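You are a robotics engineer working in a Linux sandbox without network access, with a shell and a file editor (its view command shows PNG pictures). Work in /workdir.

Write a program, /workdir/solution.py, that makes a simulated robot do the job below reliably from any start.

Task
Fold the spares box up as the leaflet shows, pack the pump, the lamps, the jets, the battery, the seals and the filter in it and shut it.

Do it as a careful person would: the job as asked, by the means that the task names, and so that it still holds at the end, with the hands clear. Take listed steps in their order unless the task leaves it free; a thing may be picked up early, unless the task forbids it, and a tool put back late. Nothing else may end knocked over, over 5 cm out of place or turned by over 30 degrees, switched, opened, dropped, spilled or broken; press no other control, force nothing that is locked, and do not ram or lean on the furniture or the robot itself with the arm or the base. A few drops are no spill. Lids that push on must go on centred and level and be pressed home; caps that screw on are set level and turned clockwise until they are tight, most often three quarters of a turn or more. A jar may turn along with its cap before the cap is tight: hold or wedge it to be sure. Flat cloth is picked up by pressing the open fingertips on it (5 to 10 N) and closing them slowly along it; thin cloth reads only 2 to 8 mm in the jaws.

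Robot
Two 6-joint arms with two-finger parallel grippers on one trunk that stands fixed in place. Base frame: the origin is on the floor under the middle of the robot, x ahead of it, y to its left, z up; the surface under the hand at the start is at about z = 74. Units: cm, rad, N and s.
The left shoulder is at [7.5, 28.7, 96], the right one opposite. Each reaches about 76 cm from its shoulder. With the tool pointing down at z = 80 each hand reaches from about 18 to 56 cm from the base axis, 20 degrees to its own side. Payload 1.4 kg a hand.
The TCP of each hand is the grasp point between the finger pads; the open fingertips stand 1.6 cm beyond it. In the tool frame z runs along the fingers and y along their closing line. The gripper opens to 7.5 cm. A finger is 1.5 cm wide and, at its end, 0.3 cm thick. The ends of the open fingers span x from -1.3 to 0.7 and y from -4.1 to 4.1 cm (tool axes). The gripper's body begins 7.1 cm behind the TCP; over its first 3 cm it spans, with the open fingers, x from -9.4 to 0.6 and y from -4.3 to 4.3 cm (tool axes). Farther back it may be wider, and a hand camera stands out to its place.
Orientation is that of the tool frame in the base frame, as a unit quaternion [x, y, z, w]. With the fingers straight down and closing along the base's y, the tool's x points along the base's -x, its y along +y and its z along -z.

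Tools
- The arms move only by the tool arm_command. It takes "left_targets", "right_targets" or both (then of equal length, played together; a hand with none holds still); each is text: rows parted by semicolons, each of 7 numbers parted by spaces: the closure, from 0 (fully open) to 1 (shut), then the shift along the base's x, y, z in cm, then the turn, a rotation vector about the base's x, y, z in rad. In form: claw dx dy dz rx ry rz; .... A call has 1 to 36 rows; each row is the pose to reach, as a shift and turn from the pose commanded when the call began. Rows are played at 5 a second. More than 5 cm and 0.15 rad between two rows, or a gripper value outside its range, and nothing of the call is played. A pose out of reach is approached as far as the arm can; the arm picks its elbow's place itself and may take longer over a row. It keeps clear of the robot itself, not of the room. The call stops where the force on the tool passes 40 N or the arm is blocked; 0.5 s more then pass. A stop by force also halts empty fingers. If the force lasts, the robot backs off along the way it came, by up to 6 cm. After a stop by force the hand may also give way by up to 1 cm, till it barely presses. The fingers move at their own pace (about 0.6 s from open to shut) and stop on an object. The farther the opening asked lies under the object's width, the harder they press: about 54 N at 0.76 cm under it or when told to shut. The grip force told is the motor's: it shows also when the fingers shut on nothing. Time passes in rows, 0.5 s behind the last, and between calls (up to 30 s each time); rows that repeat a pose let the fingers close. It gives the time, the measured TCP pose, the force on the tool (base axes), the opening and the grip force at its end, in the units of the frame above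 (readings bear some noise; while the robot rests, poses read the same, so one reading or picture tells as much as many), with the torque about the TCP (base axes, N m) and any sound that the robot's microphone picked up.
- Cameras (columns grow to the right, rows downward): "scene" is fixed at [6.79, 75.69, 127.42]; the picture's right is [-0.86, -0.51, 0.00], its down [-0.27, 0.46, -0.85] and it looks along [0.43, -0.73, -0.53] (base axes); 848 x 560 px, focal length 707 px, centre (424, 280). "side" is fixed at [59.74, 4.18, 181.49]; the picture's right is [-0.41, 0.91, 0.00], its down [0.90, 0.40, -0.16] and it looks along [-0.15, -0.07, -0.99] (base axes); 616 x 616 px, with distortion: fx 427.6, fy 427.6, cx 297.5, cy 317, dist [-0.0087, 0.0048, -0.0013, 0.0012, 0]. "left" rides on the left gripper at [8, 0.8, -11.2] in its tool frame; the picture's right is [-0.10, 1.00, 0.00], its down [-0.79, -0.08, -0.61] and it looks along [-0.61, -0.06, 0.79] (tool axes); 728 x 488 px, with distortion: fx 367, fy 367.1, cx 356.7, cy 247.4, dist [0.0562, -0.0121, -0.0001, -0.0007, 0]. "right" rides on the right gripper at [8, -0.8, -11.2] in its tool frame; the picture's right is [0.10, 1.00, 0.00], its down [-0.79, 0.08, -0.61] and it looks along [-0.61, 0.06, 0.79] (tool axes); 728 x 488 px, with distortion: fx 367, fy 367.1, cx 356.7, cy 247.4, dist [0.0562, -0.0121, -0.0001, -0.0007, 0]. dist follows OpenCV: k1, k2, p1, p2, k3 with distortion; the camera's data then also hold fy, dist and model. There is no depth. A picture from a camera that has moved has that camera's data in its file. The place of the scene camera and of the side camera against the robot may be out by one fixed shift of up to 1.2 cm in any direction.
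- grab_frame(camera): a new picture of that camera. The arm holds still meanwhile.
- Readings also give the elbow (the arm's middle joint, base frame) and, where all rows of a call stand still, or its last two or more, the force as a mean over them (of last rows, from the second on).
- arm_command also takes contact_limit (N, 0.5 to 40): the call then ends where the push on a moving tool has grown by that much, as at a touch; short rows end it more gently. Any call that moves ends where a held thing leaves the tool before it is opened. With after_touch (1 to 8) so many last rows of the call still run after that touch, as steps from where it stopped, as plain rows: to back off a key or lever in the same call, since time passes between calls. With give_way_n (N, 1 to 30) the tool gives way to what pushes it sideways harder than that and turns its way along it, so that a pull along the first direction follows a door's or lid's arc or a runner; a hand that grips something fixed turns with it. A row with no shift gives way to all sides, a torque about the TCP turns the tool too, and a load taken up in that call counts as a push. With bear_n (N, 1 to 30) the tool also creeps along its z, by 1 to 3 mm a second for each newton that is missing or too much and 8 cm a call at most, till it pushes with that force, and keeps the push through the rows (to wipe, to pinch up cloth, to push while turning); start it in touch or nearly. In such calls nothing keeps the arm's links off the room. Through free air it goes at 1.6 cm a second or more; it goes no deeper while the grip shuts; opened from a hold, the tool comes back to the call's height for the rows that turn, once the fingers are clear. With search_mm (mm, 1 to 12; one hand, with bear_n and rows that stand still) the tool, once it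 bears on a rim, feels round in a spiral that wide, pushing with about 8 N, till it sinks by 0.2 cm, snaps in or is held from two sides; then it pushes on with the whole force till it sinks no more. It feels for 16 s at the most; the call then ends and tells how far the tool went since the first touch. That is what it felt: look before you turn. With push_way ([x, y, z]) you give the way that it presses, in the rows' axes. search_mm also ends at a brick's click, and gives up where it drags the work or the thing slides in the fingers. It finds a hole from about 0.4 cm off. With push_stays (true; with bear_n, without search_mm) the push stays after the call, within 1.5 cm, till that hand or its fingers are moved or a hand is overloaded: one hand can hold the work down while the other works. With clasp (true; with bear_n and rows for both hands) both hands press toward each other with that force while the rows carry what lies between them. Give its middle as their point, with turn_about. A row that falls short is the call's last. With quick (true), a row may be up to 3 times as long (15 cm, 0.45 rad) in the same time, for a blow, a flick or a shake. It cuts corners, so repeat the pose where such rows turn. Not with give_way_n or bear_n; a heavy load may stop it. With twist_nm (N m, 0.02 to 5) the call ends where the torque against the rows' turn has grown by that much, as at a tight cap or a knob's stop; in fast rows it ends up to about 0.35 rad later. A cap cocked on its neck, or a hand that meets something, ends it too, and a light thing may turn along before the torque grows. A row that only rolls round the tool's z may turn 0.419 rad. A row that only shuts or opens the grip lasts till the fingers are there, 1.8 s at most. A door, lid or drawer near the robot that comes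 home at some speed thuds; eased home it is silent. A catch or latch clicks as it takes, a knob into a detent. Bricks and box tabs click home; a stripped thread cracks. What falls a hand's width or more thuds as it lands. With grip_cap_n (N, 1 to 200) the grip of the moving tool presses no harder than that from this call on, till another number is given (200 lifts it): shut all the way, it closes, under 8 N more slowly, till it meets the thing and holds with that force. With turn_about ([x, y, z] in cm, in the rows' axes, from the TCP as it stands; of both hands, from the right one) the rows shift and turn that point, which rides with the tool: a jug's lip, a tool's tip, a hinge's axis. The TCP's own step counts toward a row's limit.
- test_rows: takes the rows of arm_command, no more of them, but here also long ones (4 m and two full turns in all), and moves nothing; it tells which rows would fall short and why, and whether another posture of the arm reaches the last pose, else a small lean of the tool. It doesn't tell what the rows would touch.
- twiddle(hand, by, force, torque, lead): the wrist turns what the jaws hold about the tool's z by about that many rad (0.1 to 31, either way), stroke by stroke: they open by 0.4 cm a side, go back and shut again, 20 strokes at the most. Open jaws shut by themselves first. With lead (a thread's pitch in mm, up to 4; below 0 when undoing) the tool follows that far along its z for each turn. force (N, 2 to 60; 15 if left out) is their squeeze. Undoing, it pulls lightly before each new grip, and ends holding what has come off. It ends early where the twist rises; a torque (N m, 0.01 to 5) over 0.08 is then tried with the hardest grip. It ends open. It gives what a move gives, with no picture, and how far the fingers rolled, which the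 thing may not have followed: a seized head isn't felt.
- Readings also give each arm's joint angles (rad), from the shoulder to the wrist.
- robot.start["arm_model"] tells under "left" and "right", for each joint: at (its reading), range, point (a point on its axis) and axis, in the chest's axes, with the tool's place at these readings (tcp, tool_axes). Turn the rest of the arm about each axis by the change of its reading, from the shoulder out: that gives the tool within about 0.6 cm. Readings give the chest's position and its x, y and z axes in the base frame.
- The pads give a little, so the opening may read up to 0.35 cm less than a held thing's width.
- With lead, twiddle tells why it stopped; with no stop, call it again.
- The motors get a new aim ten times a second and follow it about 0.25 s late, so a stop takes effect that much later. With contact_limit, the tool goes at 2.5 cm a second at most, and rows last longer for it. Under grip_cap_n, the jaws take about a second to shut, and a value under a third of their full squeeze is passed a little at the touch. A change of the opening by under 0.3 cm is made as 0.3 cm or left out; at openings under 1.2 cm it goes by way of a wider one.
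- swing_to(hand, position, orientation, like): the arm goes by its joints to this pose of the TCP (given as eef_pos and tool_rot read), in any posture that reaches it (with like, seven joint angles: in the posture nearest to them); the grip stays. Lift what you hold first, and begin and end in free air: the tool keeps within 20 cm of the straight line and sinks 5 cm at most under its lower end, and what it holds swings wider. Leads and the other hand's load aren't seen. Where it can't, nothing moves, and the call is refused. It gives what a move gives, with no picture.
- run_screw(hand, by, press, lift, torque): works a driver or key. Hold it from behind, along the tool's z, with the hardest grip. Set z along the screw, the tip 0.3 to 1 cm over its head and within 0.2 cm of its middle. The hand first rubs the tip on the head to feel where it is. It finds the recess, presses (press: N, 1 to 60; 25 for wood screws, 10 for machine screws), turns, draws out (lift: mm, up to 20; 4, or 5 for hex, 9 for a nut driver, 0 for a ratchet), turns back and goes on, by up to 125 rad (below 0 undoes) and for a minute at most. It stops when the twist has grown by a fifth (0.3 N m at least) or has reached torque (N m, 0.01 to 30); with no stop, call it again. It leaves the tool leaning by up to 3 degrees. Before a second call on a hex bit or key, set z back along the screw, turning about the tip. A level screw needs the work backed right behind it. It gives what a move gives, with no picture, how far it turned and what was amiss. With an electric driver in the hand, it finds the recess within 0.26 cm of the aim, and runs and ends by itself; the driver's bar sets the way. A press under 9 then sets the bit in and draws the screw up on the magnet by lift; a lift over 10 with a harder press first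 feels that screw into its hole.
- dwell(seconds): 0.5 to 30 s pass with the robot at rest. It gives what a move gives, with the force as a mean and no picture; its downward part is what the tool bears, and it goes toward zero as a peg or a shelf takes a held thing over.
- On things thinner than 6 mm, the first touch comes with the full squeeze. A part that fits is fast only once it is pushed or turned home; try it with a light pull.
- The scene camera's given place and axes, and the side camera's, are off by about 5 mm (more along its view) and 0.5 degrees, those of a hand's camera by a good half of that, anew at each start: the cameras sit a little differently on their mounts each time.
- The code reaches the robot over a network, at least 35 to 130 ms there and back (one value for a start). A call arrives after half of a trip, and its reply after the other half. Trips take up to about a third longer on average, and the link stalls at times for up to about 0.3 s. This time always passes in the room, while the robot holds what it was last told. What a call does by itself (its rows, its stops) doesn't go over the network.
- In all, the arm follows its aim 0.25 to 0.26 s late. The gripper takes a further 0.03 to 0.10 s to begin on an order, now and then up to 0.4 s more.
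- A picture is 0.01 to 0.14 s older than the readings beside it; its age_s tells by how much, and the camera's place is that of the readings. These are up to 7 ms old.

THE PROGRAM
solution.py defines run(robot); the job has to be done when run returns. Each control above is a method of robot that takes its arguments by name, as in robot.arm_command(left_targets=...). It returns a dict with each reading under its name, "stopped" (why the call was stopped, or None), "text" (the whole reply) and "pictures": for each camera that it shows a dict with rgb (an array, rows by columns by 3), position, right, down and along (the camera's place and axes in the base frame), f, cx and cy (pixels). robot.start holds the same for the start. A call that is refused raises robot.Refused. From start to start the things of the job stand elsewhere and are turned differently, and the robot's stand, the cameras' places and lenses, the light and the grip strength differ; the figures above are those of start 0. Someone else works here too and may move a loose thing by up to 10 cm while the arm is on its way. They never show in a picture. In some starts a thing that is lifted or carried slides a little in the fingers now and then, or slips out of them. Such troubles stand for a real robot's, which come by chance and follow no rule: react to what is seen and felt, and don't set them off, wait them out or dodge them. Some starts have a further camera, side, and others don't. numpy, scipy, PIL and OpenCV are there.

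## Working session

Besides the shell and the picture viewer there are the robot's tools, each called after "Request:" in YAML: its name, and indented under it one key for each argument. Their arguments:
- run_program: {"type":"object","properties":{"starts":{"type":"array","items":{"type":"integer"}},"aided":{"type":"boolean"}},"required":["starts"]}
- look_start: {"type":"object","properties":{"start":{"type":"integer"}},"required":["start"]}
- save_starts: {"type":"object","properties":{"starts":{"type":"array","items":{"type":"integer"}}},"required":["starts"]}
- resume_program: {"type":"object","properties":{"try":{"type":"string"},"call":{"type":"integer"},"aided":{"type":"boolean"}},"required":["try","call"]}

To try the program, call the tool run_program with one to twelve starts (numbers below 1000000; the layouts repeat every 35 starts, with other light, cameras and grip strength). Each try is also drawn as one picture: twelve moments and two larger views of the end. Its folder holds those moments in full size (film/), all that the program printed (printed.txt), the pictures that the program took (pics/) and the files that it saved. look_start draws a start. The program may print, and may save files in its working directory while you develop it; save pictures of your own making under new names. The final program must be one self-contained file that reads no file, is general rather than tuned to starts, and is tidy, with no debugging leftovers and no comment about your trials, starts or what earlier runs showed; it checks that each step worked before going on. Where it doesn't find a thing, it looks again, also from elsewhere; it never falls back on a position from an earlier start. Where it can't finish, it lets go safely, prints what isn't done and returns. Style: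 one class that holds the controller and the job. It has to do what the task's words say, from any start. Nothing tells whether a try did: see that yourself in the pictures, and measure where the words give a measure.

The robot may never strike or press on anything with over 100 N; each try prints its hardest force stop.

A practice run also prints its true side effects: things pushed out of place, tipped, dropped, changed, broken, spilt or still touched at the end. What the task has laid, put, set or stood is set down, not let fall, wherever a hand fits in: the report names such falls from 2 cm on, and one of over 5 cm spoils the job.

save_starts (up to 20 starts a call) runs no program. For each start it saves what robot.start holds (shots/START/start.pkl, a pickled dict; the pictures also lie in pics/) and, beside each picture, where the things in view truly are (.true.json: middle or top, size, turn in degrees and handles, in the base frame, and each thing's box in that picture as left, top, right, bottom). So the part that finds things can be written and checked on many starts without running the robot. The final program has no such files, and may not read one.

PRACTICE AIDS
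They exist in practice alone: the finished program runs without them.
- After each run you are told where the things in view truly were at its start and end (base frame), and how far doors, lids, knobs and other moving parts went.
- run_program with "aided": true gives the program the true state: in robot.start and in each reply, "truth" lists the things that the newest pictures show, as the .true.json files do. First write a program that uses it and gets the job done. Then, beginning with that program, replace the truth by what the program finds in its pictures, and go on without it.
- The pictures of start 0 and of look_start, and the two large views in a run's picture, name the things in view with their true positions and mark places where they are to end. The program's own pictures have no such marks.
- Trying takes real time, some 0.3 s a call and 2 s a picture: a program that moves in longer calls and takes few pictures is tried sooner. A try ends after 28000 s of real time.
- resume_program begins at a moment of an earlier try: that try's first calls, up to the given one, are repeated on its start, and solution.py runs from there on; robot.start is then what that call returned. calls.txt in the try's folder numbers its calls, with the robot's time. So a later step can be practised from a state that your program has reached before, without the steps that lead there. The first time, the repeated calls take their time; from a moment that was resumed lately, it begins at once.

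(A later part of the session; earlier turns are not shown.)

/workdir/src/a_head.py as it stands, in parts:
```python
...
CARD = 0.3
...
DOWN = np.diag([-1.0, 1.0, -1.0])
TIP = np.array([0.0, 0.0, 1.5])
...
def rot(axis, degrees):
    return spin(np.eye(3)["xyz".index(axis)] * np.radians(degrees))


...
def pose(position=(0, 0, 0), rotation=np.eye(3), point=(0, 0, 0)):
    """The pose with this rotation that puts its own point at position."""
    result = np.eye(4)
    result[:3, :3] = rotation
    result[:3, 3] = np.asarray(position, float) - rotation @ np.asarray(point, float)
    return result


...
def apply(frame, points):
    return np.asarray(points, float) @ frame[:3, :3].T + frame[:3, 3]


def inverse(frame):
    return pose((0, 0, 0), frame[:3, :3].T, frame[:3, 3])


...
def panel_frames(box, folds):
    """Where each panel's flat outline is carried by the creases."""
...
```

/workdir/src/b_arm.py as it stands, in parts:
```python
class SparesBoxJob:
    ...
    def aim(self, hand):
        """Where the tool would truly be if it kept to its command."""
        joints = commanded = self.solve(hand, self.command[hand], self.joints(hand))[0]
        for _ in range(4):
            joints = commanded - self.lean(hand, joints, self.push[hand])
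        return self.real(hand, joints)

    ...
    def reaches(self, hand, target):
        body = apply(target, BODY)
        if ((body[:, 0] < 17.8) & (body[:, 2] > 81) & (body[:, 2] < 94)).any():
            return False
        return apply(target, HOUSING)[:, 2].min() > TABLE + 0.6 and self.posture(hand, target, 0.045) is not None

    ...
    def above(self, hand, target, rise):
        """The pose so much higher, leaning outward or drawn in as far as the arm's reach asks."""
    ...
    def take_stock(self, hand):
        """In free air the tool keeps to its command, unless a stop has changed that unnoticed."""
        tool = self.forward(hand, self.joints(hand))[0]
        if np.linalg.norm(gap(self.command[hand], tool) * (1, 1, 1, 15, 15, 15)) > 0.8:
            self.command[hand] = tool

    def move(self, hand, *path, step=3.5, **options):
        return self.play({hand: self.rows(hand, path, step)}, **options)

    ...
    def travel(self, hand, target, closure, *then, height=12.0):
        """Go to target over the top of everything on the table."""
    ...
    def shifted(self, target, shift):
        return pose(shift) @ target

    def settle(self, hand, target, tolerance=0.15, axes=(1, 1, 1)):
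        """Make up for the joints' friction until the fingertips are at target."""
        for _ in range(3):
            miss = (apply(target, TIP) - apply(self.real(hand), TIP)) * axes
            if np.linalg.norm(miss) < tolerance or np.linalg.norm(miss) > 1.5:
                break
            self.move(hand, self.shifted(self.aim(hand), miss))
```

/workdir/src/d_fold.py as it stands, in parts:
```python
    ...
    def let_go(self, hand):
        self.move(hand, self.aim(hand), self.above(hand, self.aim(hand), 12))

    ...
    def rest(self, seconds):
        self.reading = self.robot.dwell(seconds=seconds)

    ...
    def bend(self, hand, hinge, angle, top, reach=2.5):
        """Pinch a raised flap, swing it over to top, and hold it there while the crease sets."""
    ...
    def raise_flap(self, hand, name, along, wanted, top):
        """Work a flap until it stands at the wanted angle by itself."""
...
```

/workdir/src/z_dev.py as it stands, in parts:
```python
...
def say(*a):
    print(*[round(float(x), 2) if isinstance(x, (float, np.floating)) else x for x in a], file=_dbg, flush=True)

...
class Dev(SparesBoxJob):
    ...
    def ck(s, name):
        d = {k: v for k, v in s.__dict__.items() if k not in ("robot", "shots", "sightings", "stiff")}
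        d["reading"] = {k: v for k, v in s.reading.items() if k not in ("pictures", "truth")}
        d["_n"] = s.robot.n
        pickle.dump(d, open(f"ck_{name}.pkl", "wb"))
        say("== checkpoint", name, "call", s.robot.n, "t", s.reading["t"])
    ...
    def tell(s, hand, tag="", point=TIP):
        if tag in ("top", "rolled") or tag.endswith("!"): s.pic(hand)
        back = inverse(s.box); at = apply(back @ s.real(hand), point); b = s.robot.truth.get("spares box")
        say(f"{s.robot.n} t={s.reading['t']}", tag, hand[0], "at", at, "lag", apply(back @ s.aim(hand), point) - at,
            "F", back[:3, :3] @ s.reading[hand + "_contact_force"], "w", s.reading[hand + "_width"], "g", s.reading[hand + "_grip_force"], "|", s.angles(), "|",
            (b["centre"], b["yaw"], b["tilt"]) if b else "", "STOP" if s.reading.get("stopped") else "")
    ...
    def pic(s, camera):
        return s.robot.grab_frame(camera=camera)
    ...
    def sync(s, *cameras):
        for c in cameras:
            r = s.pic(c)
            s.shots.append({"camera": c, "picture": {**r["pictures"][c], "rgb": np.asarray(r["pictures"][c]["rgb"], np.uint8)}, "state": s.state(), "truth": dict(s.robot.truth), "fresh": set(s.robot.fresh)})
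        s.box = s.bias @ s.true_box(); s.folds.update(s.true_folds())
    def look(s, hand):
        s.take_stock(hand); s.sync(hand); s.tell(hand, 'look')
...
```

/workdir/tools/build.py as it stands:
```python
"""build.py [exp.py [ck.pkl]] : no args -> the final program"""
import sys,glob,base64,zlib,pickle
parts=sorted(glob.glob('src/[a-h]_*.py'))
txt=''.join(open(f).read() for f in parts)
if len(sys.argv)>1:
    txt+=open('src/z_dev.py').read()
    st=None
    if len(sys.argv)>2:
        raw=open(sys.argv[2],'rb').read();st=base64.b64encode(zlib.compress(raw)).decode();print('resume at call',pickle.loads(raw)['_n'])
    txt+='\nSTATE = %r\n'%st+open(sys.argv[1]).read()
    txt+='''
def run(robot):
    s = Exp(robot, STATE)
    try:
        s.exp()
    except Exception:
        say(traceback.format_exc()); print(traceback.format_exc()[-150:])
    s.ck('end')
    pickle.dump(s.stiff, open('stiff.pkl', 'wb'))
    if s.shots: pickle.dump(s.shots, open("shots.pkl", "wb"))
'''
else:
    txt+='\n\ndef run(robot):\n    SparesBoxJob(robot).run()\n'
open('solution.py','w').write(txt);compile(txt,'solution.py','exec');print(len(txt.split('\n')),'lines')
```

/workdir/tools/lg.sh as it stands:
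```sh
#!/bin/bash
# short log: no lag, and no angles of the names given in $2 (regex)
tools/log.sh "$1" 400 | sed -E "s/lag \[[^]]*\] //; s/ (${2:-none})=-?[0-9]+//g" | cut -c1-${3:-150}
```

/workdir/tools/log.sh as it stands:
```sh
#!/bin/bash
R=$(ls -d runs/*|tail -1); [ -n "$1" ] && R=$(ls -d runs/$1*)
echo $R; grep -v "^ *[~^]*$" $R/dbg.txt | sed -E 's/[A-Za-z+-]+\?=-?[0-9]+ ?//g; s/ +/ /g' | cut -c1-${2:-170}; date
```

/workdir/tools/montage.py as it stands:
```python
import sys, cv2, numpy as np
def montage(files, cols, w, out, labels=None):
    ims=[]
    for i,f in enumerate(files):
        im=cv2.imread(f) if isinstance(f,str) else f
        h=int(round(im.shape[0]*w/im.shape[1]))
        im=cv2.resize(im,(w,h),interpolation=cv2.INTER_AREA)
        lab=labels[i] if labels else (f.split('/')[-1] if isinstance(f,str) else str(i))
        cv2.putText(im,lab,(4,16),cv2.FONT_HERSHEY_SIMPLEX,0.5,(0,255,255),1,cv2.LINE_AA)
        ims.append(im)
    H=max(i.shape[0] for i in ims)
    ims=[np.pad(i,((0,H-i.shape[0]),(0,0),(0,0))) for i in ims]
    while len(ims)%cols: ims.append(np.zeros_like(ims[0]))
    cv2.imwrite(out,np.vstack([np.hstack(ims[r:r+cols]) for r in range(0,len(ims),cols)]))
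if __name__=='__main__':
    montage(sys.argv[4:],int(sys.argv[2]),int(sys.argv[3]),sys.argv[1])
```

View /workdir/tmp/m.png

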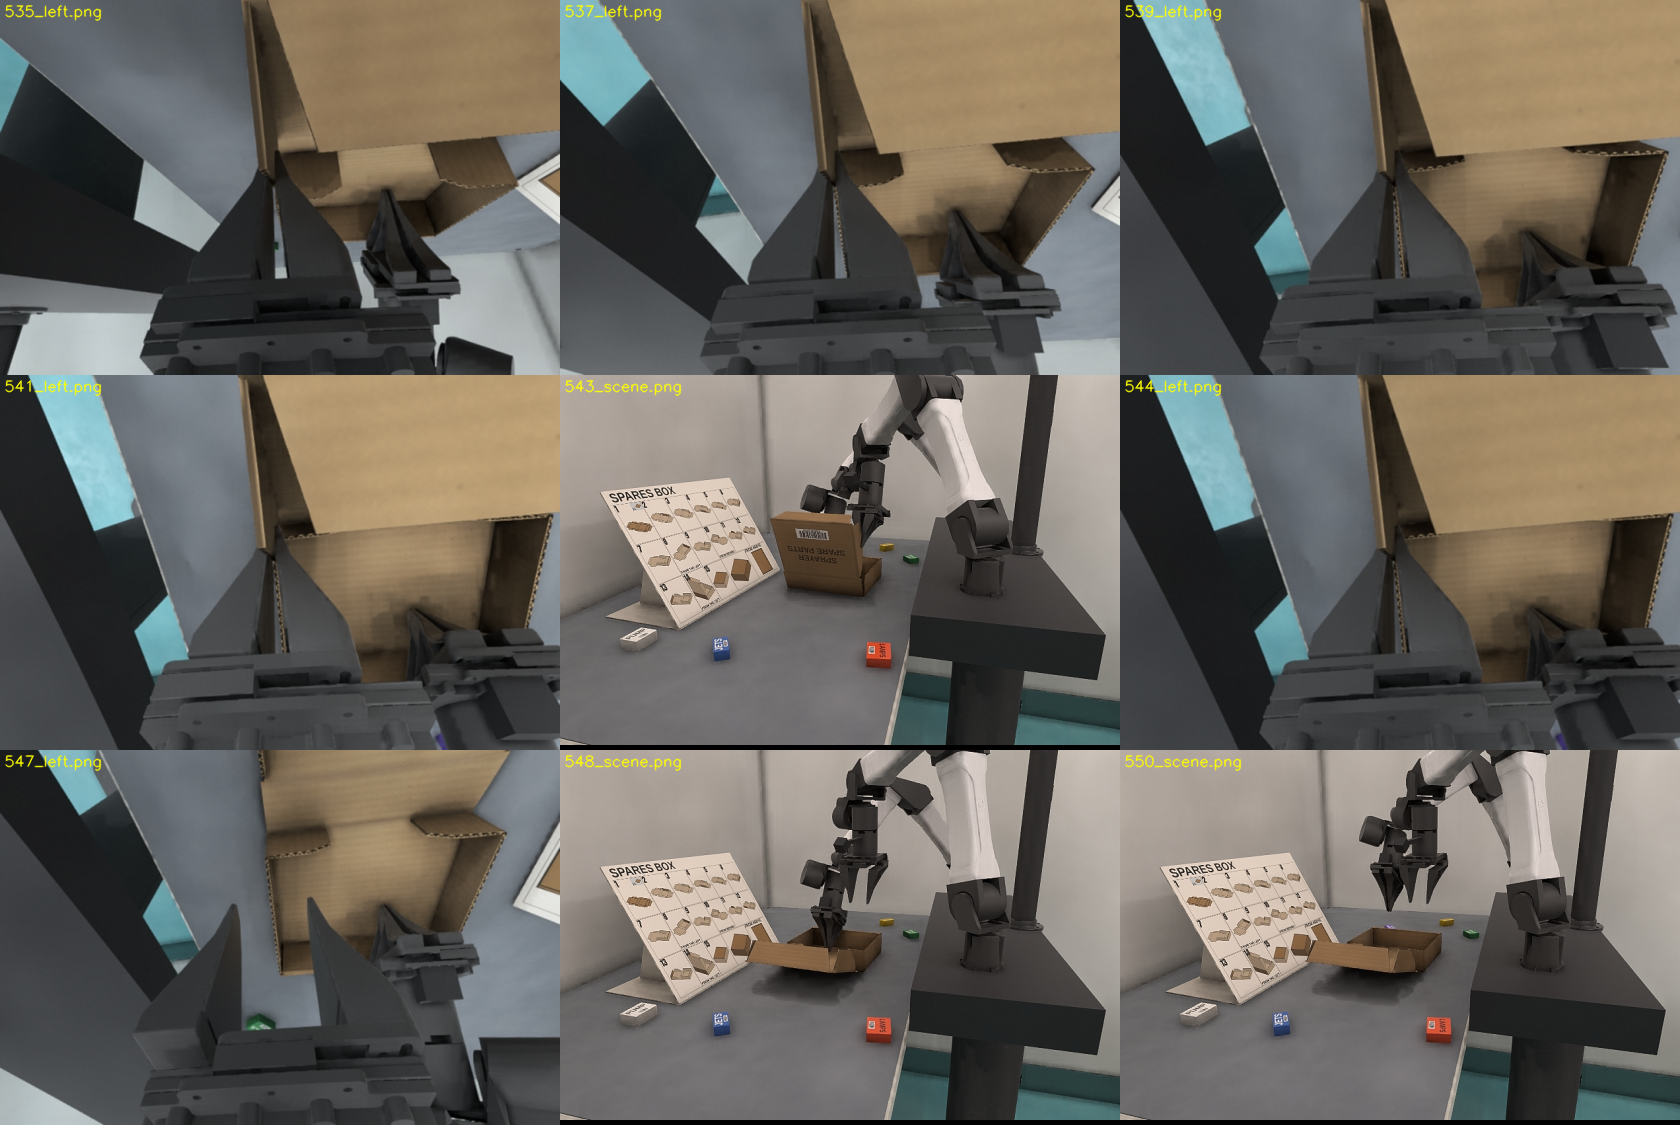

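```bash
cd /workdir && cat > exp/x24.py <<'E'
class Exp(Dev):
    def nudging(s,back,lid,force=2.0):
        frame=panel_frames(s.box,{**s.folds,'back':back,'lid':lid})['lid']
        total=back+lid;lean=np.interp(total,(60,90,135,180),(45,60,72,80))
        up=s.box[:3,:3]@rot('x',max(lean,total))[:,1]
        R=s.box[:3,:3]@rot('x',lean-90)@rot('z',90)@DOWN
        return pose(apply(frame,(0,28.85,0))-2.5*up,R,TIP+(0.65,0,0)),force*frame[:3,2]
    def exp(s):
        h='left';s.take_stock(h);s.take_stock('right');s.move(h,pose((36,26,96),DOWN));s.look(h)
        up=s.box@pose((0,-7.8,3.6),rot('z',180)@rot('y',0)@DOWN@rot('z',180),TIP)
        s.travel('right',s.above('right',up,4.5),0.5,up);s.move('right',1,(up,(0,0,-5)),grip_cap_n=40)
        b,l=21,0
        T=s.nudging(b,l)[0];out=s.shifted(T,s.box[:3,:3]@(0,3.5,-0.5))
        s.travel(h,s.above(h,out,9),0.3,out,height=18);s.move(h,T,step=1.5);s.tell(h,'under!')
        for k,(b,l) in enumerate(((30,6),(45,10),(60,10),(75,10),(88,10),(90,22))):
            s.move(h,s.nudging(b,l),step=2.5);s.pic('scene');s.tell(h,'b%d'%b)
        s.move('right',0.5,up,up,s.shifted(up,(0,0,3.5)),s.shifted(up,(0,-14,6)));s.ck('half')
        for k,(b,l) in enumerate(((90,35),(90,50),(90,62),(90,72),(90,80),(90,86),(90,90))):
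            s.move(h,s.nudging(b,l,3),step=2.5);s.pic('scene');s.tell(h,'l%d!'%l)
        s.move(h,s.nudging(90,90,10));s.rest(5);s.pic('scene');s.tell(h,'top')
        s.move(h,s.nudging(90,90)[0],s.shifted(s.nudging(90,90)[0],(0,0,8)),step=1.5);s.pic('scene');s.look(h);s.rest(10);s.pic('scene');s.look(h)
E
python3 tools/build.py exp/x24.py runs/062_start10/ck_end.pkl
```

```text
resume at call 482
1059 lines
```

Request:
resume_program:
  try: "runs/062_start10"
  call: 482
  aided: true

```text
start 10: the program ran to its end; ended at 883 s after 23 calls; force stops 0; side effects: spares box lid is still touched; picture: runs/063_start10/film.png
truly, at the start (base frame, cm): spares box middle [34.9, 1.3, 74.1], turned -9.0 degrees; pump middle [64.8, 42.1, 75.0], turned -92.0 degrees; spares box inside top [34.9, 1.5, 74.3], turned -9.0 degrees; lamps middle [21.8, 36.0, 74.8], turned 100.0 degrees; jets middle [48.6, 41.2, 74.9], turned -56.0 degrees; battery middle [47.7, -23.5, 75.0], turned -49.0 degrees; seals middle [22.6, -26.4, 74.8], turned 124.0 degrees; filter middle [32.2, -39.1, 75.0], turned -131.0 degrees; spares box left back ear middle [23.9, 13.9, 74.1], turned to 0.0 degrees (shut 90.0, open 0.0); spares box back wall middle [36.5, 12.0, 74.1], turned to -0.0 degrees (shut 90.0, open 0.0); spares box left lid wing middle [26.5, 24.3, 74.1], turned to 0.0 degrees (shut 90.0, open 0.0); spares box lid middle [38.1, 22.2, 74.1], turned to 0.0 degrees (shut 90.0, open 0.0); spares box left side middle [22.2, 3.3, 74.1], turned to 0.0 degrees (shut 90.0, open 0.0); spares box lid flap middle [39.6, 32.0, 74.1], turned to 0.0 degrees (shut 90.0, open 0.0); spares box right back ear middle [49.2, 10.0, 74.1], turned to 0.0 degrees (shut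 90.0, open 0.0); spares box right lid wing middle [49.7, 20.8, 74.1], turned to 0.0 degrees (shut 90.0, open 0.0)
truly, at the end (base frame, cm): spares box middle [39.3, -11.7, 75.2], turned -4.0 degrees; pump middle [64.8, 42.1, 75.0], turned -92.0 degrees; spares box inside top [39.3, -11.5, 75.3], turned -4.0 degrees; lamps middle [21.8, 36.0, 74.8], turned 100.0 degrees; jets middle [48.6, 41.2, 74.9], turned -56.0 degrees; battery middle [48.1, -24.1, 75.0], turned -52.0 degrees; seals middle [22.6, -26.4, 74.8], turned 124.0 degrees; filter middle [32.2, -39.1, 75.0], turned -131.0 degrees; spares box lid middle [40.0, -0.9, 88.8], turned to 8.1 degrees (shut 90.0, open 0.0); spares box lid flap middle [39.9, -2.0, 96.4], turned to 99.1 degrees (shut 90.0, open 0.0); spares box wall top middle [38.8, -20.1, 79.5], turned to 85.0 degrees (shut 90.0, open 0.0); spares box front wall middle [38.8, -20.1, 76.8], turned to 89.5 degrees (shut 90.0, open 0.0); spares box inner wall middle [38.8, -19.4, 77.0], turned to 94.2 degrees (shut 90.0, open 0.0); spares box left lid wing middle [30.2, -2.3, 89.5], turned to 89.7 degrees (shut 90.0, open 0.0); spares box right lid wing middle [49.6, -3.5, 89.5], turned to 87.4 degrees (shut 90.0, open 0.0); spares box back wall middle [39.9, -2.8, 78.7], turned to 66.0 degrees (shut 90.0, open 0.0)
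truly, parts that move: spares box left back ear turns from 90 (shut) to 0 (open) degrees: 0 at the start, 0 to 87.9 on the way, 87.6 at the end; spares box back wall turns from 90 (shut) to 0 (open) degrees: -0 at the start, -0 to 66 on the way, 66 at the end; spares box left lid wing turns from 90 (shut) to 0 (open) degrees: 0 at the start, 0 to 91.5 on the way, 89.7 at the end; spares box lid turns from 90 (shut) to 0 (open) degrees: 0 at the start, -2 to 19 on the way, 8.1 at the end; spares box left side turns from 90 (shut) to 0 (open) degrees: 0 at the start, 0 to 89 on the way, 89 at the end; spares box lid flap turns from 90 (shut) to 0 (open) degrees: 0 at the start, 0 to 99.3 on the way, 99.1 at the end; spares box right back ear turns from 90 (shut) to 0 (open) degrees: 0 at the start, 0 to 87.9 on the way, 87.8 at the end; spares box right lid wing turns from 90 (shut) to 0 (open) degrees: 0 at the start, 0 to 87.5 on the way, 87.4 at the end
 in way
    raise Unfinished(f"the {hand} hand can't reach {np.round(target[:3, 3])}")
<run_path>.Unfinished: the left hand can't reach [40. -2. 89.]
```

```bash
cd /workdir && tools/lg.sh "" 'top|in|fr|S.|F.' 170; R=$(ls -d runs/* | tail -1); python3 tools/montage.py tmp/m.png 4 420 $(ls $R/pics/*scene.png | tail -16)
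```

```text
runs/063_start10
484 t=861.3 look l at [-5.87 26.54 20.87] F [ 1.01 -0.12 0.8 ] w 3.72 g 0.2 | B+=88 flap=99 | ([39.9, -0.9, 74.1], -5.0, 0) 
489 t=872.4 under! l at [-0.15 26.09 5.34] F [ 0.01 -0.1 0.2 ] w 5.23 g 0.1 | W-=90 flap=99 lid=-2 W+=88 | ([39.9, -1.4, 74.1], -5.0, 0) 
491 t=873.6 b30 l at [ 0.13 23.43 10.34] F [ 0.59 0.15 -0.6 ] w 5.25 g 0.2 | W-=90 flap=99 W+=88 | ([39.9, -1.4, 74.1], -5.0, 0) 
493 t=874.8 b45 l at [ 0.02 19.39 14.5 ] F [ 1.13 0.9 -1.3 ] w 5.23 g 0.0 | W-=90 flap=99 lid=3 W+=88 | ([39.9, -1.4, 74.1], -5.0, 0) 
495 t=875.9 b60 l at [-0.03 15.41 16.99] F [ 0.88 1.48 -0.2 ] w 5.23 g 0.1 | W-=90 flap=99 lid=6 W+=88 | ([39.9, -1.4, 74.2], -5.0, 0) 
497 t=877.1 b75 l at [-0.19 10.82 18.11] F [ 0.12 1.01 -1. ] w 5.23 g 0.0 | W-=90 flap=99 lid=8 W+=88 | ([39.9, -1.4, 74.2], -5.0, 0) 
499 t=878.1 b88 l at [ 0.05 6.55 18.74] F [-0.65 1.75 0.4 ] w 5.23 g 0.0 | W-=90 flap=99 lid=8 W+=88 | ([39.9, -1.4, 74.2], -5.0, 0) 
501 t=879.2 b90 l at [-0.12 3.84 17.94] F [-0.77 2.04 -0.5 ] w 5.23 g 0.1 | W-=90 flap=99 lid=19 W+=88 | ([39.9, -1.4, 74.2], -5.0, 0) 
== checkpoint half call 502 t 881.6
505 t=882.6 l35! l at [-0.37 0.88 16.16] F [-1.15 1.71 0.5 ] w 5.23 g 0.0 | W-=90 flap=99 lid=8 W+=87 bk=66 | ([39.3, -11.7, 75.2], -4.0, 7) 
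Traceback (most recent call last):
 File "solution.py", line 1053, in run
 s.exp()
 File "solution.py", line 1046, in exp
 s.move(h,s.nudging(b,l,3),step=2.5);s.pic('scene');s.tell(h,'l%d!'%l)
 File "solution.py", line 423, in move
 return self.play({hand: self.rows(hand, path, step)}, **options)
 File "solution.py", line 368, in rows
 way = self.way(hand, here, joints, target, step, change)
 File "solution.py", line 391, in way
 raise Unfinished(f"the {hand} hand can't reach {np.round(target[:3, 3])}")
<run_path>.Unfinished: the left hand can't reach [40. -2. 89.]
== checkpoint end call 505 t 882.6
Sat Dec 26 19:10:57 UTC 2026
```

View /workdir/tmp/m.png

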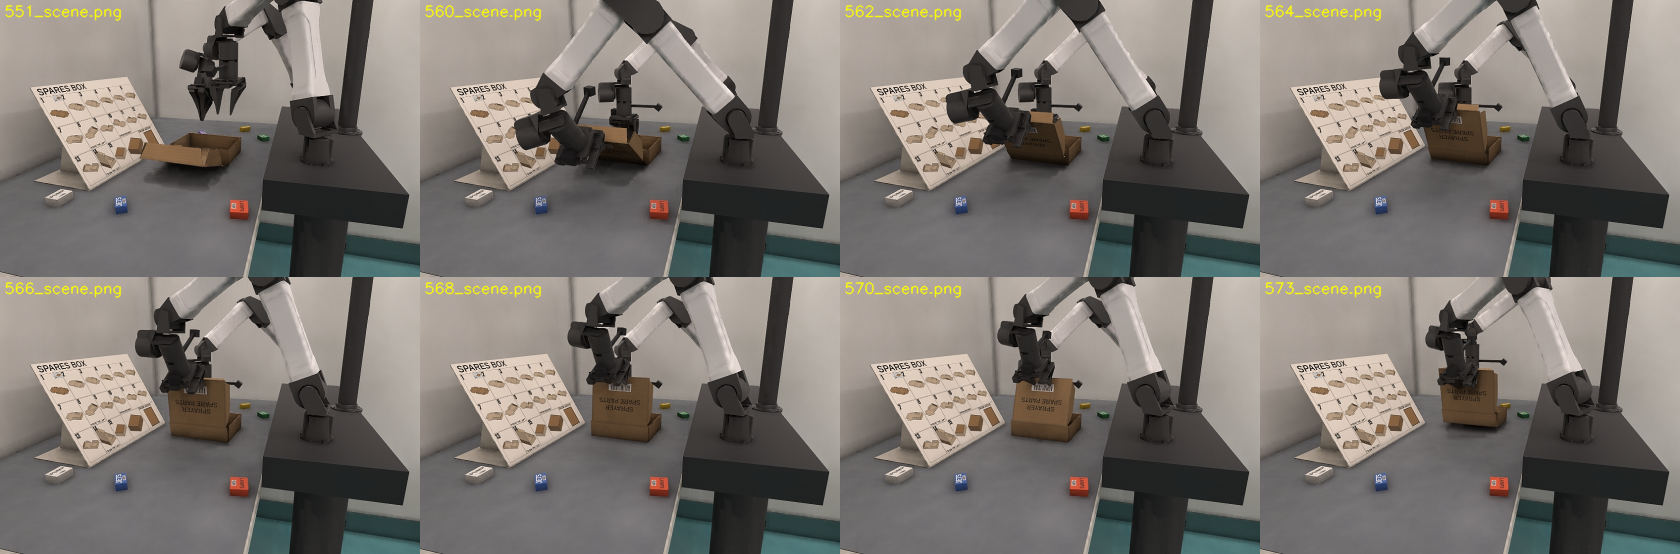

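```bash
cd /workdir && cat > exp/x24.py <<'E'
class Exp(Dev):
    def nudging(s,back,lid,force=2.0):
        frame=panel_frames(s.box,{**s.folds,'back':back,'lid':lid})['lid']
        total=back+lid;lean=np.interp(total,(40,120),(45,58))
        up=s.box[:3,:3]@rot('x',max(lean,total))[:,1]
        R=s.box[:3,:3]@rot('x',lean-90)@rot('z',90)@DOWN
        return pose(apply(frame,(0,28.85,0))-2.5*up,R,TIP+(0.65,0,0)),force*frame[:3,2]
    def exp(s):
        h='left';s.take_stock(h);s.take_stock('right');s.move(h,pose((36,36,98),DOWN))
        up=s.box@pose((0,-7.8,3.2),DOWN,TIP)
        s.travel('right',s.above('right',up,4.5),0.5,up);s.move('right',1,grip_cap_n=40)
        goal=pose((39,6,74),rot('z',-5));there=goal@inverse(s.box)@up
        s.move('right',there,step=2);s.move('right',0.5,there,there,s.above('right',there,5.5));s.look('right')
        T=s.box@pose((0,-7.9,5.62),rot('x',32)@DOWN,TIP+(0,-0.3,0.1))
        s.travel('right',s.shifted(T,(0,0,1.0)),0.97,height=9);s.settle('right',s.shifted(T,(0,0,1.0)))
        s.move('right',s.shifted(T,(0,0,-.3)),(T,s.box[:3,:3]@(0,2,-14)),step=1.2);s.tell('right','hold!')
        b,l=21,0
        T=s.nudging(b,l)[0];out=s.shifted(T,s.box[:3,:3]@(0,3.5,-0.5))
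        s.travel(h,s.above(h,out,9),0.3,out,height=18);s.move(h,T,step=1.5);s.tell(h,'under!')
        for k,(b,l) in enumerate(((30,6),(45,10),(60,10),(75,10),(88,10),(90,22))):
            s.move(h,s.nudging(b,l),step=2.5);s.pic('scene');s.tell(h,'b%d'%b)
        s.ck('half')
        for k,(b,l) in enumerate(((90,35),(90,50),(90,62),(90,72),(90,80),(90,86),(90,90))):
            s.move(h,s.nudging(b,l,2.5),step=2.5);s.pic('scene');s.tell(h,'l%d!'%l)
            if l==80: s.move('right',s.aim('right'),s.shifted(s.aim('right'),(0,-8,6)));s.ck('near')
        s.move(h,s.nudging(90,90,10));s.rest(5);s.pic('scene');s.tell(h,'top')
        s.move(h,s.nudging(90,90)[0],s.shifted(s.nudging(90,90)[0],(0,0,8)),step=1.5);s.pic('scene');s.look(h);s.rest(10);s.pic('scene');s.look(h)
E
python3 tools/build.py exp/x24.py runs/062_start10/ck_end.pkl
```

```text
resume at call 482
1065 lines
```

Request:
resume_program:
  try: "runs/062_start10"
  call: 482
  aided: true

```text
start 10: the program ran to its end; ended at 916 s after 57 calls; force stops 0; side effects: spares box lid is still touched; picture: runs/064_start10/film.png
truly, at the start (base frame, cm): spares box middle [34.9, 1.3, 74.1], turned -9.0 degrees; pump middle [64.8, 42.1, 75.0], turned -92.0 degrees; spares box inside top [34.9, 1.5, 74.3], turned -9.0 degrees; lamps middle [21.8, 36.0, 74.8], turned 100.0 degrees; jets middle [48.6, 41.2, 74.9], turned -56.0 degrees; battery middle [47.7, -23.5, 75.0], turned -49.0 degrees; seals middle [22.6, -26.4, 74.8], turned 124.0 degrees; filter middle [32.2, -39.1, 75.0], turned -131.0 degrees; spares box left back ear middle [23.9, 13.9, 74.1], turned to 0.0 degrees (shut 90.0, open 0.0); spares box back wall middle [36.5, 12.0, 74.1], turned to -0.0 degrees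 (shut 90.0, open 0.0); spares box left lid wing middle [26.5, 24.3, 74.1], turned to 0.0 degrees (shut 90.0, open 0.0); spares box lid middle [38.1, 22.2, 74.1], turned to 0.0 degrees (shut 90.0, open 0.0); spares box left side middle [22.2, 3.3, 74.1], turned to 0.0 degrees (shut 90.0, open 0.0); spares box lid flap middle [39.6, 32.0, 74.1], turned to 0.0 degrees (shut 90.0, open 0.0); spares box right back ear middle [49.2, 10.0, 74.1], turned to 0.0 degrees (shut 90.0, open 0.0); spares box right lid wing middle [49.7, 20.8, 74.1], turned to 0.0 degrees (shut 90.0, open 0.0)
truly, at the end (base frame, cm): spares box middle [39.3, 5.6, 74.1], turned -5.0 degrees; pump middle [64.8, 42.1, 75.0], turned -92.0 degrees; spares box inside top [39.3, 5.7, 74.3], turned -5.0 degrees; lamps middle [21.8, 36.0, 74.8], turned 100.0 degrees; jets middle [48.6, 41.2, 74.9], turned -56.0 degrees; battery middle [48.1, -23.8, 75.0], turned -53.0 degrees; seals middle [22.6, -26.4, 74.8], turned 124.0 degrees; filter middle [32.2, -39.1, 75.0], turned -131.0 degrees; spares box lid flap middle [38.8, 0.3, 85.0], turned to 99.0 degrees (shut 90.0, open 0.0); spares box lid middle [39.5, 7.6, 83.3], turned to 65.9 degrees (shut 90.0, open 0.0); spares box wall top middle [38.6, -2.3, 79.5], turned to 84.8 degrees (shut 90.0, open 0.0); spares box inner wall middle [38.6, -1.9, 76.9], turned to 94.4 degrees (shut 90.0, open 0.0); spares box right lid wing middle [49.1, 5.4, 81.7], turned to 87.9 degrees (shut 90.0, open 0.0); spares box left lid wing middle [29.7, 7.2, 81.7], turned to 89.7 degrees (shut 90.0, open 0.0); spares box front wall middle [38.5, -2.6, 76.8], turned to 89.5 degrees (shut 90.0, open 0.0); spares box right side middle [49.4, 4.6, 76.8], turned to 89.5 degrees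 (shut 90.0, open 0.0)
truly, parts that move: spares box left back ear turns from 90 (shut) to 0 (open) degrees: 0 at the start, 0 to 87.6 on the way, 87.5 at the end; spares box back wall turns from 90 (shut) to 0 (open) degrees: -0 at the start, -0 to 90.5 on the way, 90.5 at the end; spares box left lid wing turns from 90 (shut) to 0 (open) degrees: 0 at the start, 0 to 89.7 on the way, 89.7 at the end; spares box lid turns from 90 (shut) to 0 (open) degrees: 0 at the start, -2 to 92.3 on the way, 65.9 at the end; spares box left side turns from 90 (shut) to 0 (open) degrees: 0 at the start, 0 to 89.5 on the way, 89.5 at the end; spares box lid flap turns from 90 (shut) to 0 (open) degrees: 0 at the start, 0 to 99.5 on the way, 99 at the end; spares box right back ear turns from 90 (shut) to 0 (open) degrees: 0 at the start, 0 to 87.8 on the way, 87.8 at the end; spares box right lid wing turns from 90 (shut) to 0 (open) degrees: 0 at the start, 0 to 88.1 on the way, 87.9 at the end
```

```bash
cd /workdir && tools/lg.sh "" 'top|in|fr|S.|F.' 170; R=$(ls -d runs/* | tail -1); python3 tools/montage.py tmp/m.png 4 420 $(ls $R/pics/*scene.png | tail -12)
```

```text
runs/064_start10
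488 t=870.4 look r at [-0.21 -7.51 8.35] F [ 1.2 1.3 -0.3] w 3.8 g 0.1 | flap=99 | ([39.3, 5.6, 74.1], -5.0, 0) 
492 t=874.8 hold! r at [ 0.14 -8. 5.38] F [-0.86 -0.57 11.9 ] w 0.31 g 0.5 | flap=99 | ([39.3, 5.6, 74.1], -5.0, 0) 
495 t=880.4 under! l at [-0.07 26.18 5.33] F [ 0.36 1.64 -0.3 ] w 5.23 g 0.0 | W-=90 flap=99 lid=-2 W+=88 | ([39.3, 5.6, 74.1], -5.0, 0) 
497 t=881.7 b30 l at [ 0.03 23.39 10.6 ] F [ 1.2 1.2 -0.9] w 5.23 g 0.1 | W-=90 flap=99 lid=1 W+=88 | ([39.3, 5.6, 74.2], -5.0, 0) 
499 t=882.9 b45 l at [-0.13 19.24 14.79] F [ 2.01 1.17 -1.4 ] w 5.23 g 0.0 | W-=90 flap=99 lid=4 W+=88 | ([39.3, 5.6, 74.2], -5.0, 0) 
501 t=884.0 b60 l at [ 0.03 15.14 17.18] F [ 1.25 1.81 -2. ] w 5.23 g 0.0 | W-=90 flap=99 lid=6 W+=88 | ([39.3, 5.6, 74.2], -5.0, 0) 
503 t=885.0 b75 l at [ 0.14 10.69 18.55] F [ 1.66 1.74 -0.2 ] w 5.23 g 0.0 | W-=90 flap=99 lid=8 W+=88 | ([39.3, 5.6, 74.2], -5.0, 1) 
505 t=886.0 b88 l at [-0.01 6.61 18.51] F [-1.72 1.36 0.8 ] w 5.25 g 0.1 | W-=90 flap=99 lid=8 W+=88 | ([39.3, 5.6, 74.2], -5.0, 1) 
507 t=887.0 b90 l at [ 0.02 3.66 17.45] F [0.55 1.85 0.5 ] w 5.23 g 0.1 | W-=90 flap=99 lid=21 W+=88 | ([39.3, 5.6, 74.3], -5.0, 1) 
== checkpoint half call 507 t 887.0
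510 t=888.1 l35! l at [ 0.09 1.15 16.32] F [-0.77 1.94 -0.4 ] w 5.23 g 0.2 | W-=90 flap=99 lid=34 W+=88 | ([39.3, 5.6, 74.3], -5.0, 1) 
513 t=889.2 l50! l at [-0.04 -1.23 14.11] F [-0.59 1.05 1.7 ] w 5.23 g 0.0 | W-=90 flap=99 lid=48 W+=88 | ([39.3, 5.6, 74.3], -5.0, 1) 
516 t=890.3 l62! l at [-0.03 -2.65 11.98] F [ 0.11 -0.09 2.2 ] w 5.23 g 0.0 | W-=90 flap=99 lid=60 W+=88 bk=90 | ([39.3, 5.6, 74.2], -5.0, 1) 
519 t=891.2 l72! l at [ 0.01 -3.43 9.62] F [-1.77 0.75 2.3 ] w 5.23 g 0.1 | W-=90 flap=99 lid=72 W+=88 | ([39.3, 5.6, 74.2], -5.0, 0) 
522 t=892.1 l80! l at [-0.02 -3.91 7.82] F [-0.65 0.55 1.6 ] w 5.25 g 0.2 | W-=90 flap=99 lid=82 W+=88 | ([39.3, 5.6, 74.1], -5.0, 0) 
== checkpoint near call 523 t 894.2
526 t=894.9 l86! l at [-0.04 -4.08 6.56] F [-1.43 0.28 1.8 ] w 5.23 g 0.0 | W-=90 flap=99 lid=88 W+=88 | ([39.3, 5.6, 74.1], -5.0, 0) 
529 t=895.8 l90! l at [-0.06 -4.07 5.72] F [-0.48 0.96 3.3 ] w 5.25 g 0.0 | W-=90 flap=99 lid=92 W+=88 | ([39.3, 5.6, 74.1], -5.0, 0) 
533 t=902.5 top l at [-0.19 -3.93 5.49] F [-0.25 0.58 9.9 ] w 5.25 g 0.2 | W-=90 flap=100 lid=92 W+=88 | ([39.3, 5.6, 74.1], -5.0, 0) 
536 t=905.0 look l at [ 0.03 -4.13 13.39] F [ 2.15 -0.52 -0.6 ] w 5.23 g 0.1 | W-=90 flap=99 lid=66 W+=88 | ([39.3, 5.6, 74.1], -5.0, 0) 
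539 t=915.7 look l at [ 0.03 -4.22 13.44] F [ 1.39 0.22 -1.3 ] w 5.23 g 0.1 | W-=90 flap=99 lid=66 W+=88 | ([39.3, 5.6, 74.1], -5.0, 0) 
== checkpoint end call 539 t 915.7
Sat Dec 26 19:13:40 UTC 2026
```

View /workdir/tmp/m.png

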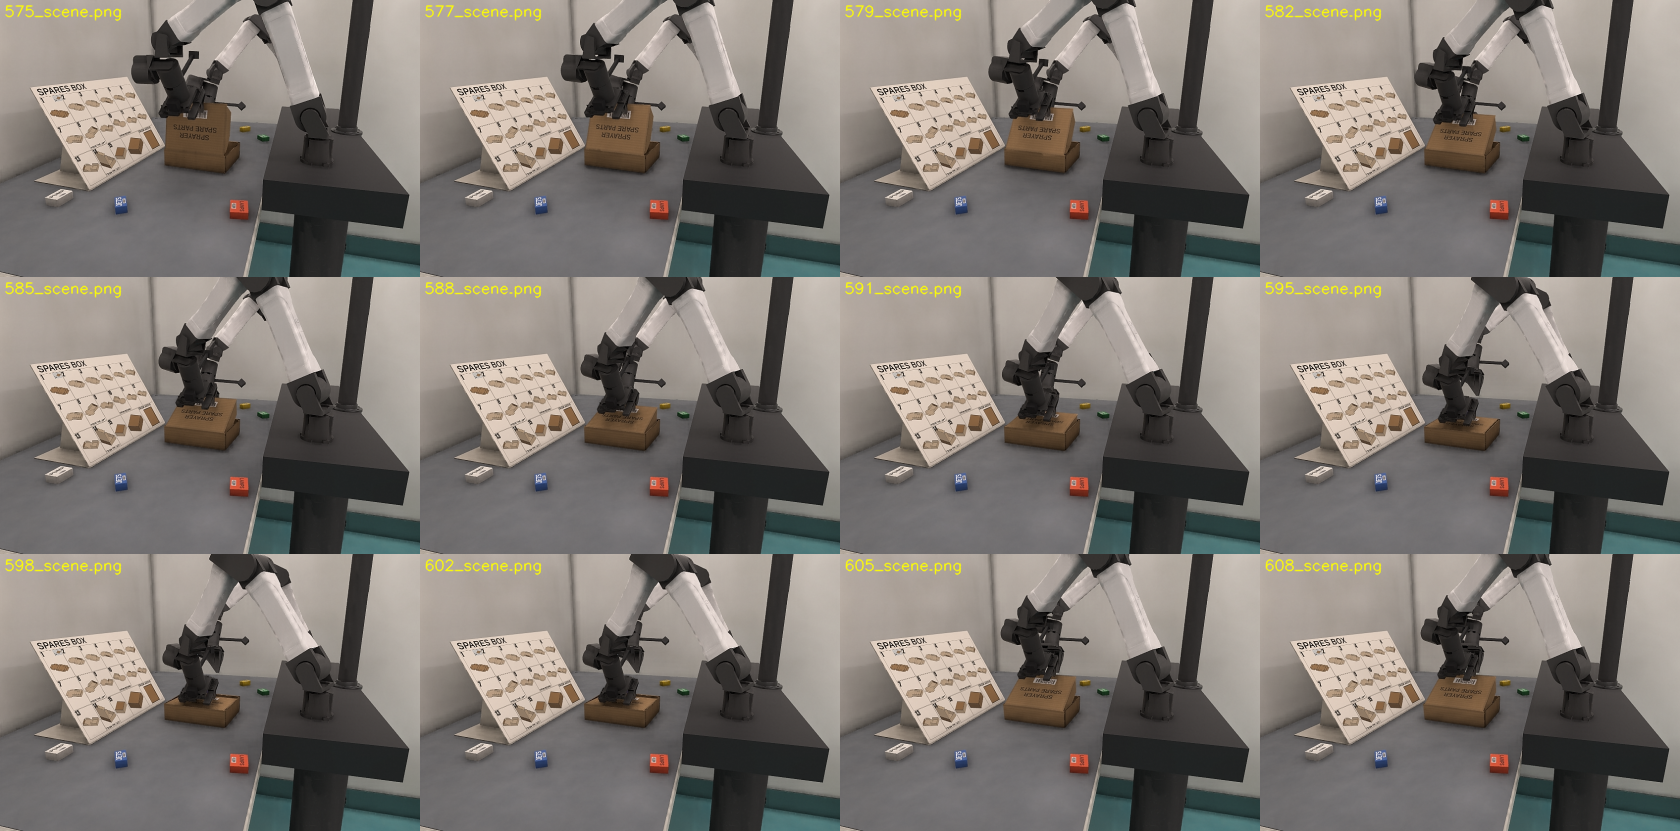

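```bash
cd /workdir && cat > exp/x25.py <<'E'
class Exp(Dev):
    def exp(s):
        h='left'
        s.move('right',pose((30,-25,94),DOWN))
        s.move(h,s.shifted(s.aim(h),(0,14,14)),step=1.5);s.pic('scene');s.look(h);s.rest(5);s.pic('scene');s.look('right')
        for x,y,z in ((50,-2,94),(52,10,94),(52,22,94)):
            hh='right' if y<5 else 'left'
            T=pose((x,y,z),rot('y',-40)@DOWN)
            if s.reaches(hh,T): s.move(hh,T);s.pic(hh);s.move(hh,pose((30,30 if hh=='left' else -30,100),DOWN))
E
python3 tools/build.py exp/x25.py runs/064_start10/ck_end.pkl
```

```text
resume at call 539
1047 lines
```

Request:
resume_program:
  try: "runs/064_start10"
  call: 539
  aided: true

```text
start 10: the program ran to its end; ended at 942 s after 16 calls; force stops 0; side effects: none; picture: runs/065_start10/film.png
truly, at the start (base frame, cm): spares box middle [34.9, 1.3, 74.1], turned -9.0 degrees; pump middle [64.8, 42.1, 75.0], turned -92.0 degrees; spares box inside top [34.9, 1.5, 74.3], turned -9.0 degrees; lamps middle [21.8, 36.0, 74.8], turned 100.0 degrees; jets middle [48.6, 41.2, 74.9], turned -56.0 degrees; battery middle [47.7, -23.5, 75.0], turned -49.0 degrees; seals middle [22.6, -26.4, 74.8], turned 124.0 degrees; filter middle [32.2, -39.1, 75.0], turned -131.0 degrees; spares box left back ear middle [23.9, 13.9, 74.1], turned to 0.0 degrees (shut 90.0, open 0.0); spares box back wall middle [36.5, 12.0, 74.1], turned to -0.0 degrees (shut 90.0, open 0.0); spares box left lid wing middle [26.5, 24.3, 74.1], turned to 0.0 degrees (shut 90.0, open 0.0); spares box lid middle [38.1, 22.2, 74.1], turned to 0.0 degrees (shut 90.0, open 0.0); spares box left side middle [22.2, 3.3, 74.1], turned to 0.0 degrees (shut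 90.0, open 0.0); spares box lid flap middle [39.6, 32.0, 74.1], turned to 0.0 degrees (shut 90.0, open 0.0); spares box right back ear middle [49.2, 10.0, 74.1], turned to 0.0 degrees (shut 90.0, open 0.0); spares box right lid wing middle [49.7, 20.8, 74.1], turned to 0.0 degrees (shut 90.0, open 0.0)
truly, at the end (base frame, cm): spares box middle [39.3, 5.6, 74.1], turned -5.0 degrees; pump middle [64.8, 42.1, 75.0], turned -92.0 degrees; spares box inside top [39.3, 5.7, 74.3], turned -5.0 degrees; lamps middle [21.8, 36.0, 74.8], turned 100.0 degrees; jets middle [48.6, 41.2, 74.9], turned -56.0 degrees; battery middle [48.1, -23.8, 75.0], turned -53.0 degrees; seals middle [22.6, -26.4, 74.8], turned 124.0 degrees; filter middle [32.2, -39.1, 75.0], turned -131.0 degrees; spares box left lid wing middle [30.3, 13.7, 85.4], turned to 89.7 degrees (shut 90.0, open 0.0); spares box lid flap middle [39.8, 10.6, 92.0], turned to 99.0 degrees (shut 90.0, open 0.0); spares box lid middle [40.2, 14.8, 85.6], turned to 55.6 degrees (shut 90.0, open 0.0); spares box left back ear middle [32.8, 14.2, 76.8], turned to 87.6 degrees (shut 90.0, open 0.0); spares box back wall middle [40.2, 15.4, 76.2], turned to 51.1 degrees (shut 90.0, open 0.0); spares box right lid wing middle [49.7, 11.8, 85.4], turned to 87.9 degrees (shut 90.0, open 0.0); spares box left side middle [29.2, 6.5, 76.8], turned to 89.5 degrees (shut 90.0, open 0.0); spares box right back ear middle [47.3, 12.8, 76.8], turned to 87.8 degrees (shut 90.0, open 0.0)
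truly, parts that move: spares box left back ear turns from 90 (shut) to 0 (open) degrees: 0 at the start, 0 to 87.6 on the way, 87.6 at the end; spares box back wall turns from 90 (shut) to 0 (open) degrees: -0 at the start, -0 to 51.1 on the way, 51.1 at the end; spares box left lid wing turns from 90 (shut) to 0 (open) degrees: 0 at the start, 0 to 89.7 on the way, 89.7 at the end; spares box lid turns from 90 (shut) to 0 (open) degrees: 0 at the start, -2 to 92.3 on the way, 55.6 at the end; spares box left side turns from 90 (shut) to 0 (open) degrees: 0 at the start, 0 to 89.5 on the way, 89.5 at the end; spares box lid flap turns from 90 (shut) to 0 (open) degrees: 0 at the start, 0 to 99.5 on the way, 99 at the end; spares box right back ear turns from 90 (shut) to 0 (open) degrees: 0 at the start, 0 to 87.8 on the way, 87.8 at the end; spares box right lid wing turns from 90 (shut) to 0 (open) degrees: 0 at the start, 0 to 87.9 on the way, 87.9 at the end
```

```bash
cd /workdir && tools/lg.sh "" 'top|in|fr|S.|F.' 170; R=$(ls -d runs/* | tail -1); ls $R/pics | tail -20; ls tmp | head -80
```

```text
runs/065_start10
543 t=921.0 look l at [-1.14 9.78 27.28] F [-0.35 -0.63 -1. ] w 5.23 g 0.0 | flap=99 lid=56 W+=88 W-=90 bk=51 B-=88 B+=88 | ([39.3, 5.6, 74.1], -5.0, 0) 
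546 t=926.6 look r at [ -6.79 -30.96 18.23] F [0.48 0.24 0.6 ] w 0.31 g 0.2 | flap=99 lid=56 W+=88 W-=90 bk=51 B-=88 B+=88 | ([39.3, 5.6, 74.1], -5.0, 0) 
== checkpoint end call 555 t 941.9
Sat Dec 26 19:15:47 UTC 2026
611_left.json
611_left.png
614_scene.json
614_scene.png
615_left.json
615_left.png
617_scene.json
617_scene.png
618_right.json
618_right.png
620_right.json
620_right.png
623_left.json
623_left.png
626_left.json
626_left.png
a.png
b.png
blk.py
cs.pkl
m.png
m1.png
m2.png
r1.py
r2.py
t.py
```

```bash
cd /workdir && R=runs/065_start10/pics; python3 tools/montage.py tmp/m.png 2 900 $R/620_right.png $R/623_left.png
```

```text
(no output)
```

View /workdir/tmp/m.png

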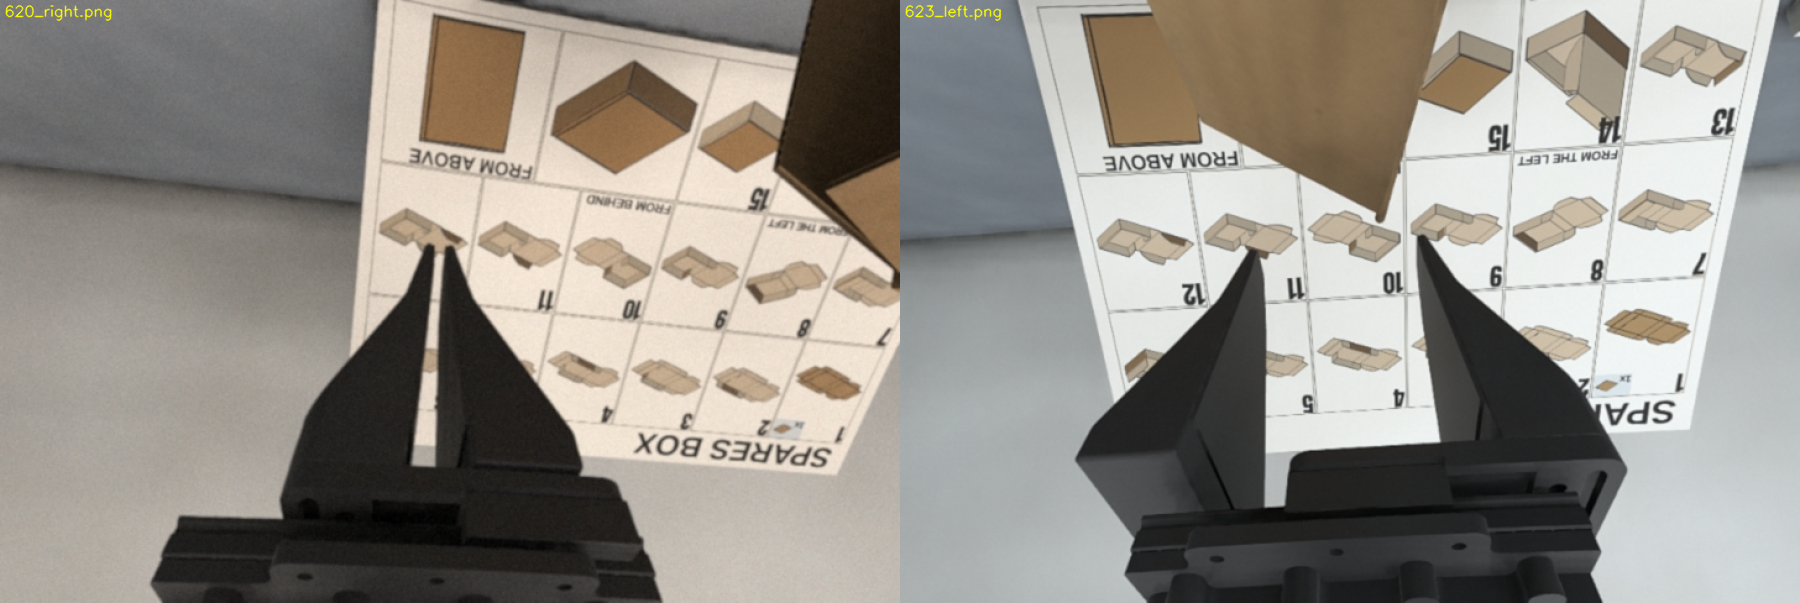

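```bash
cd /workdir
cat > exp/x26.py <<'E'
class Exp(Dev):
    def winged(s,back,lid,lean,force=0):
        frames=panel_frames(s.box,{**s.folds,'back':back,'lid':lid})
        return pose(apply(frames['wing',-1],(-12.2,20.0,0.15)),s.box[:3,:3]@rot('x',lean-90)@rot('z',-90)@DOWN,TIP),force*frames['lid'][:3,2]
    def exp(s):
        h='left'
        s.raise_flap(h,'flap',0,33,0)
        hinge=s.hinge('flap',0)
        s.bend(h,hinge,s.folds['flap'],97);s.look(h);s.ck('flap')
        s.move(h,pose((34,34,96),DOWN))
        up=s.box@pose((0,-7.8,3.2),DOWN,TIP)
        s.travel('right',s.above('right',up,4.5),0.5,up);s.move('right',1,grip_cap_n=40)
        goal=pose((39,6,74),rot('z',-5));there=goal@inverse(s.box)@up
        s.move('right',there,step=2);s.move('right',0.5,there,there,s.above('right',there,5.5));s.look('right')
        T=s.box@pose((4.5,-2,CARD),rot('z',90)@rot('y',-32)@DOWN,TIP+(0.6,0,0.1))
        s.travel('right',s.shifted(T,(0,0,1.5)),0.97)
        s.move('right',s.shifted(T,(0,0,-.4)),(T,(0,0,-17)),step=1.2);s.tell('right','held')
        arc=[s.winged(92*k,3*min(1,5*k),43+75*k,3.5*(k>0)) for k in np.linspace(0,1,9)]
        say([s.reaches(h,a[0]) for a in arc])
        s.travel(h,s.above(h,arc[0][0],5),0.5,arc[0]);s.move(h,1,grip_cap_n=20);s.rest(.6);s.tell(h,'pinch!')
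        for k in (4,6,7,8):
            s.move(h,*(arc[1:5] if k==4 else arc[k-1:k+1]),step=2.5);s.pic('scene');s.tell(h,'up')
        s.rest(5);s.sync('scene');s.tell(h,'top')
        s.move(h,arc[7],arc[6],arc[5][0],arc[4][0],step=2.5);T=arc[4][0]
        s.move(h,0.5,T,T,T@pose((0,0,-6)),step=2.5);s.look(h);s.sync('scene');s.tell(h)
        s.move(h,pose((30,36,100),DOWN))
        s.let_go('right');s.sync('scene','right');s.tell(h);s.ck('back')
E
python3 tools/build.py exp/x26.py runs/059_start10/ck_wing-1.pkl
```

```text
resume at call 405
1065 lines
```

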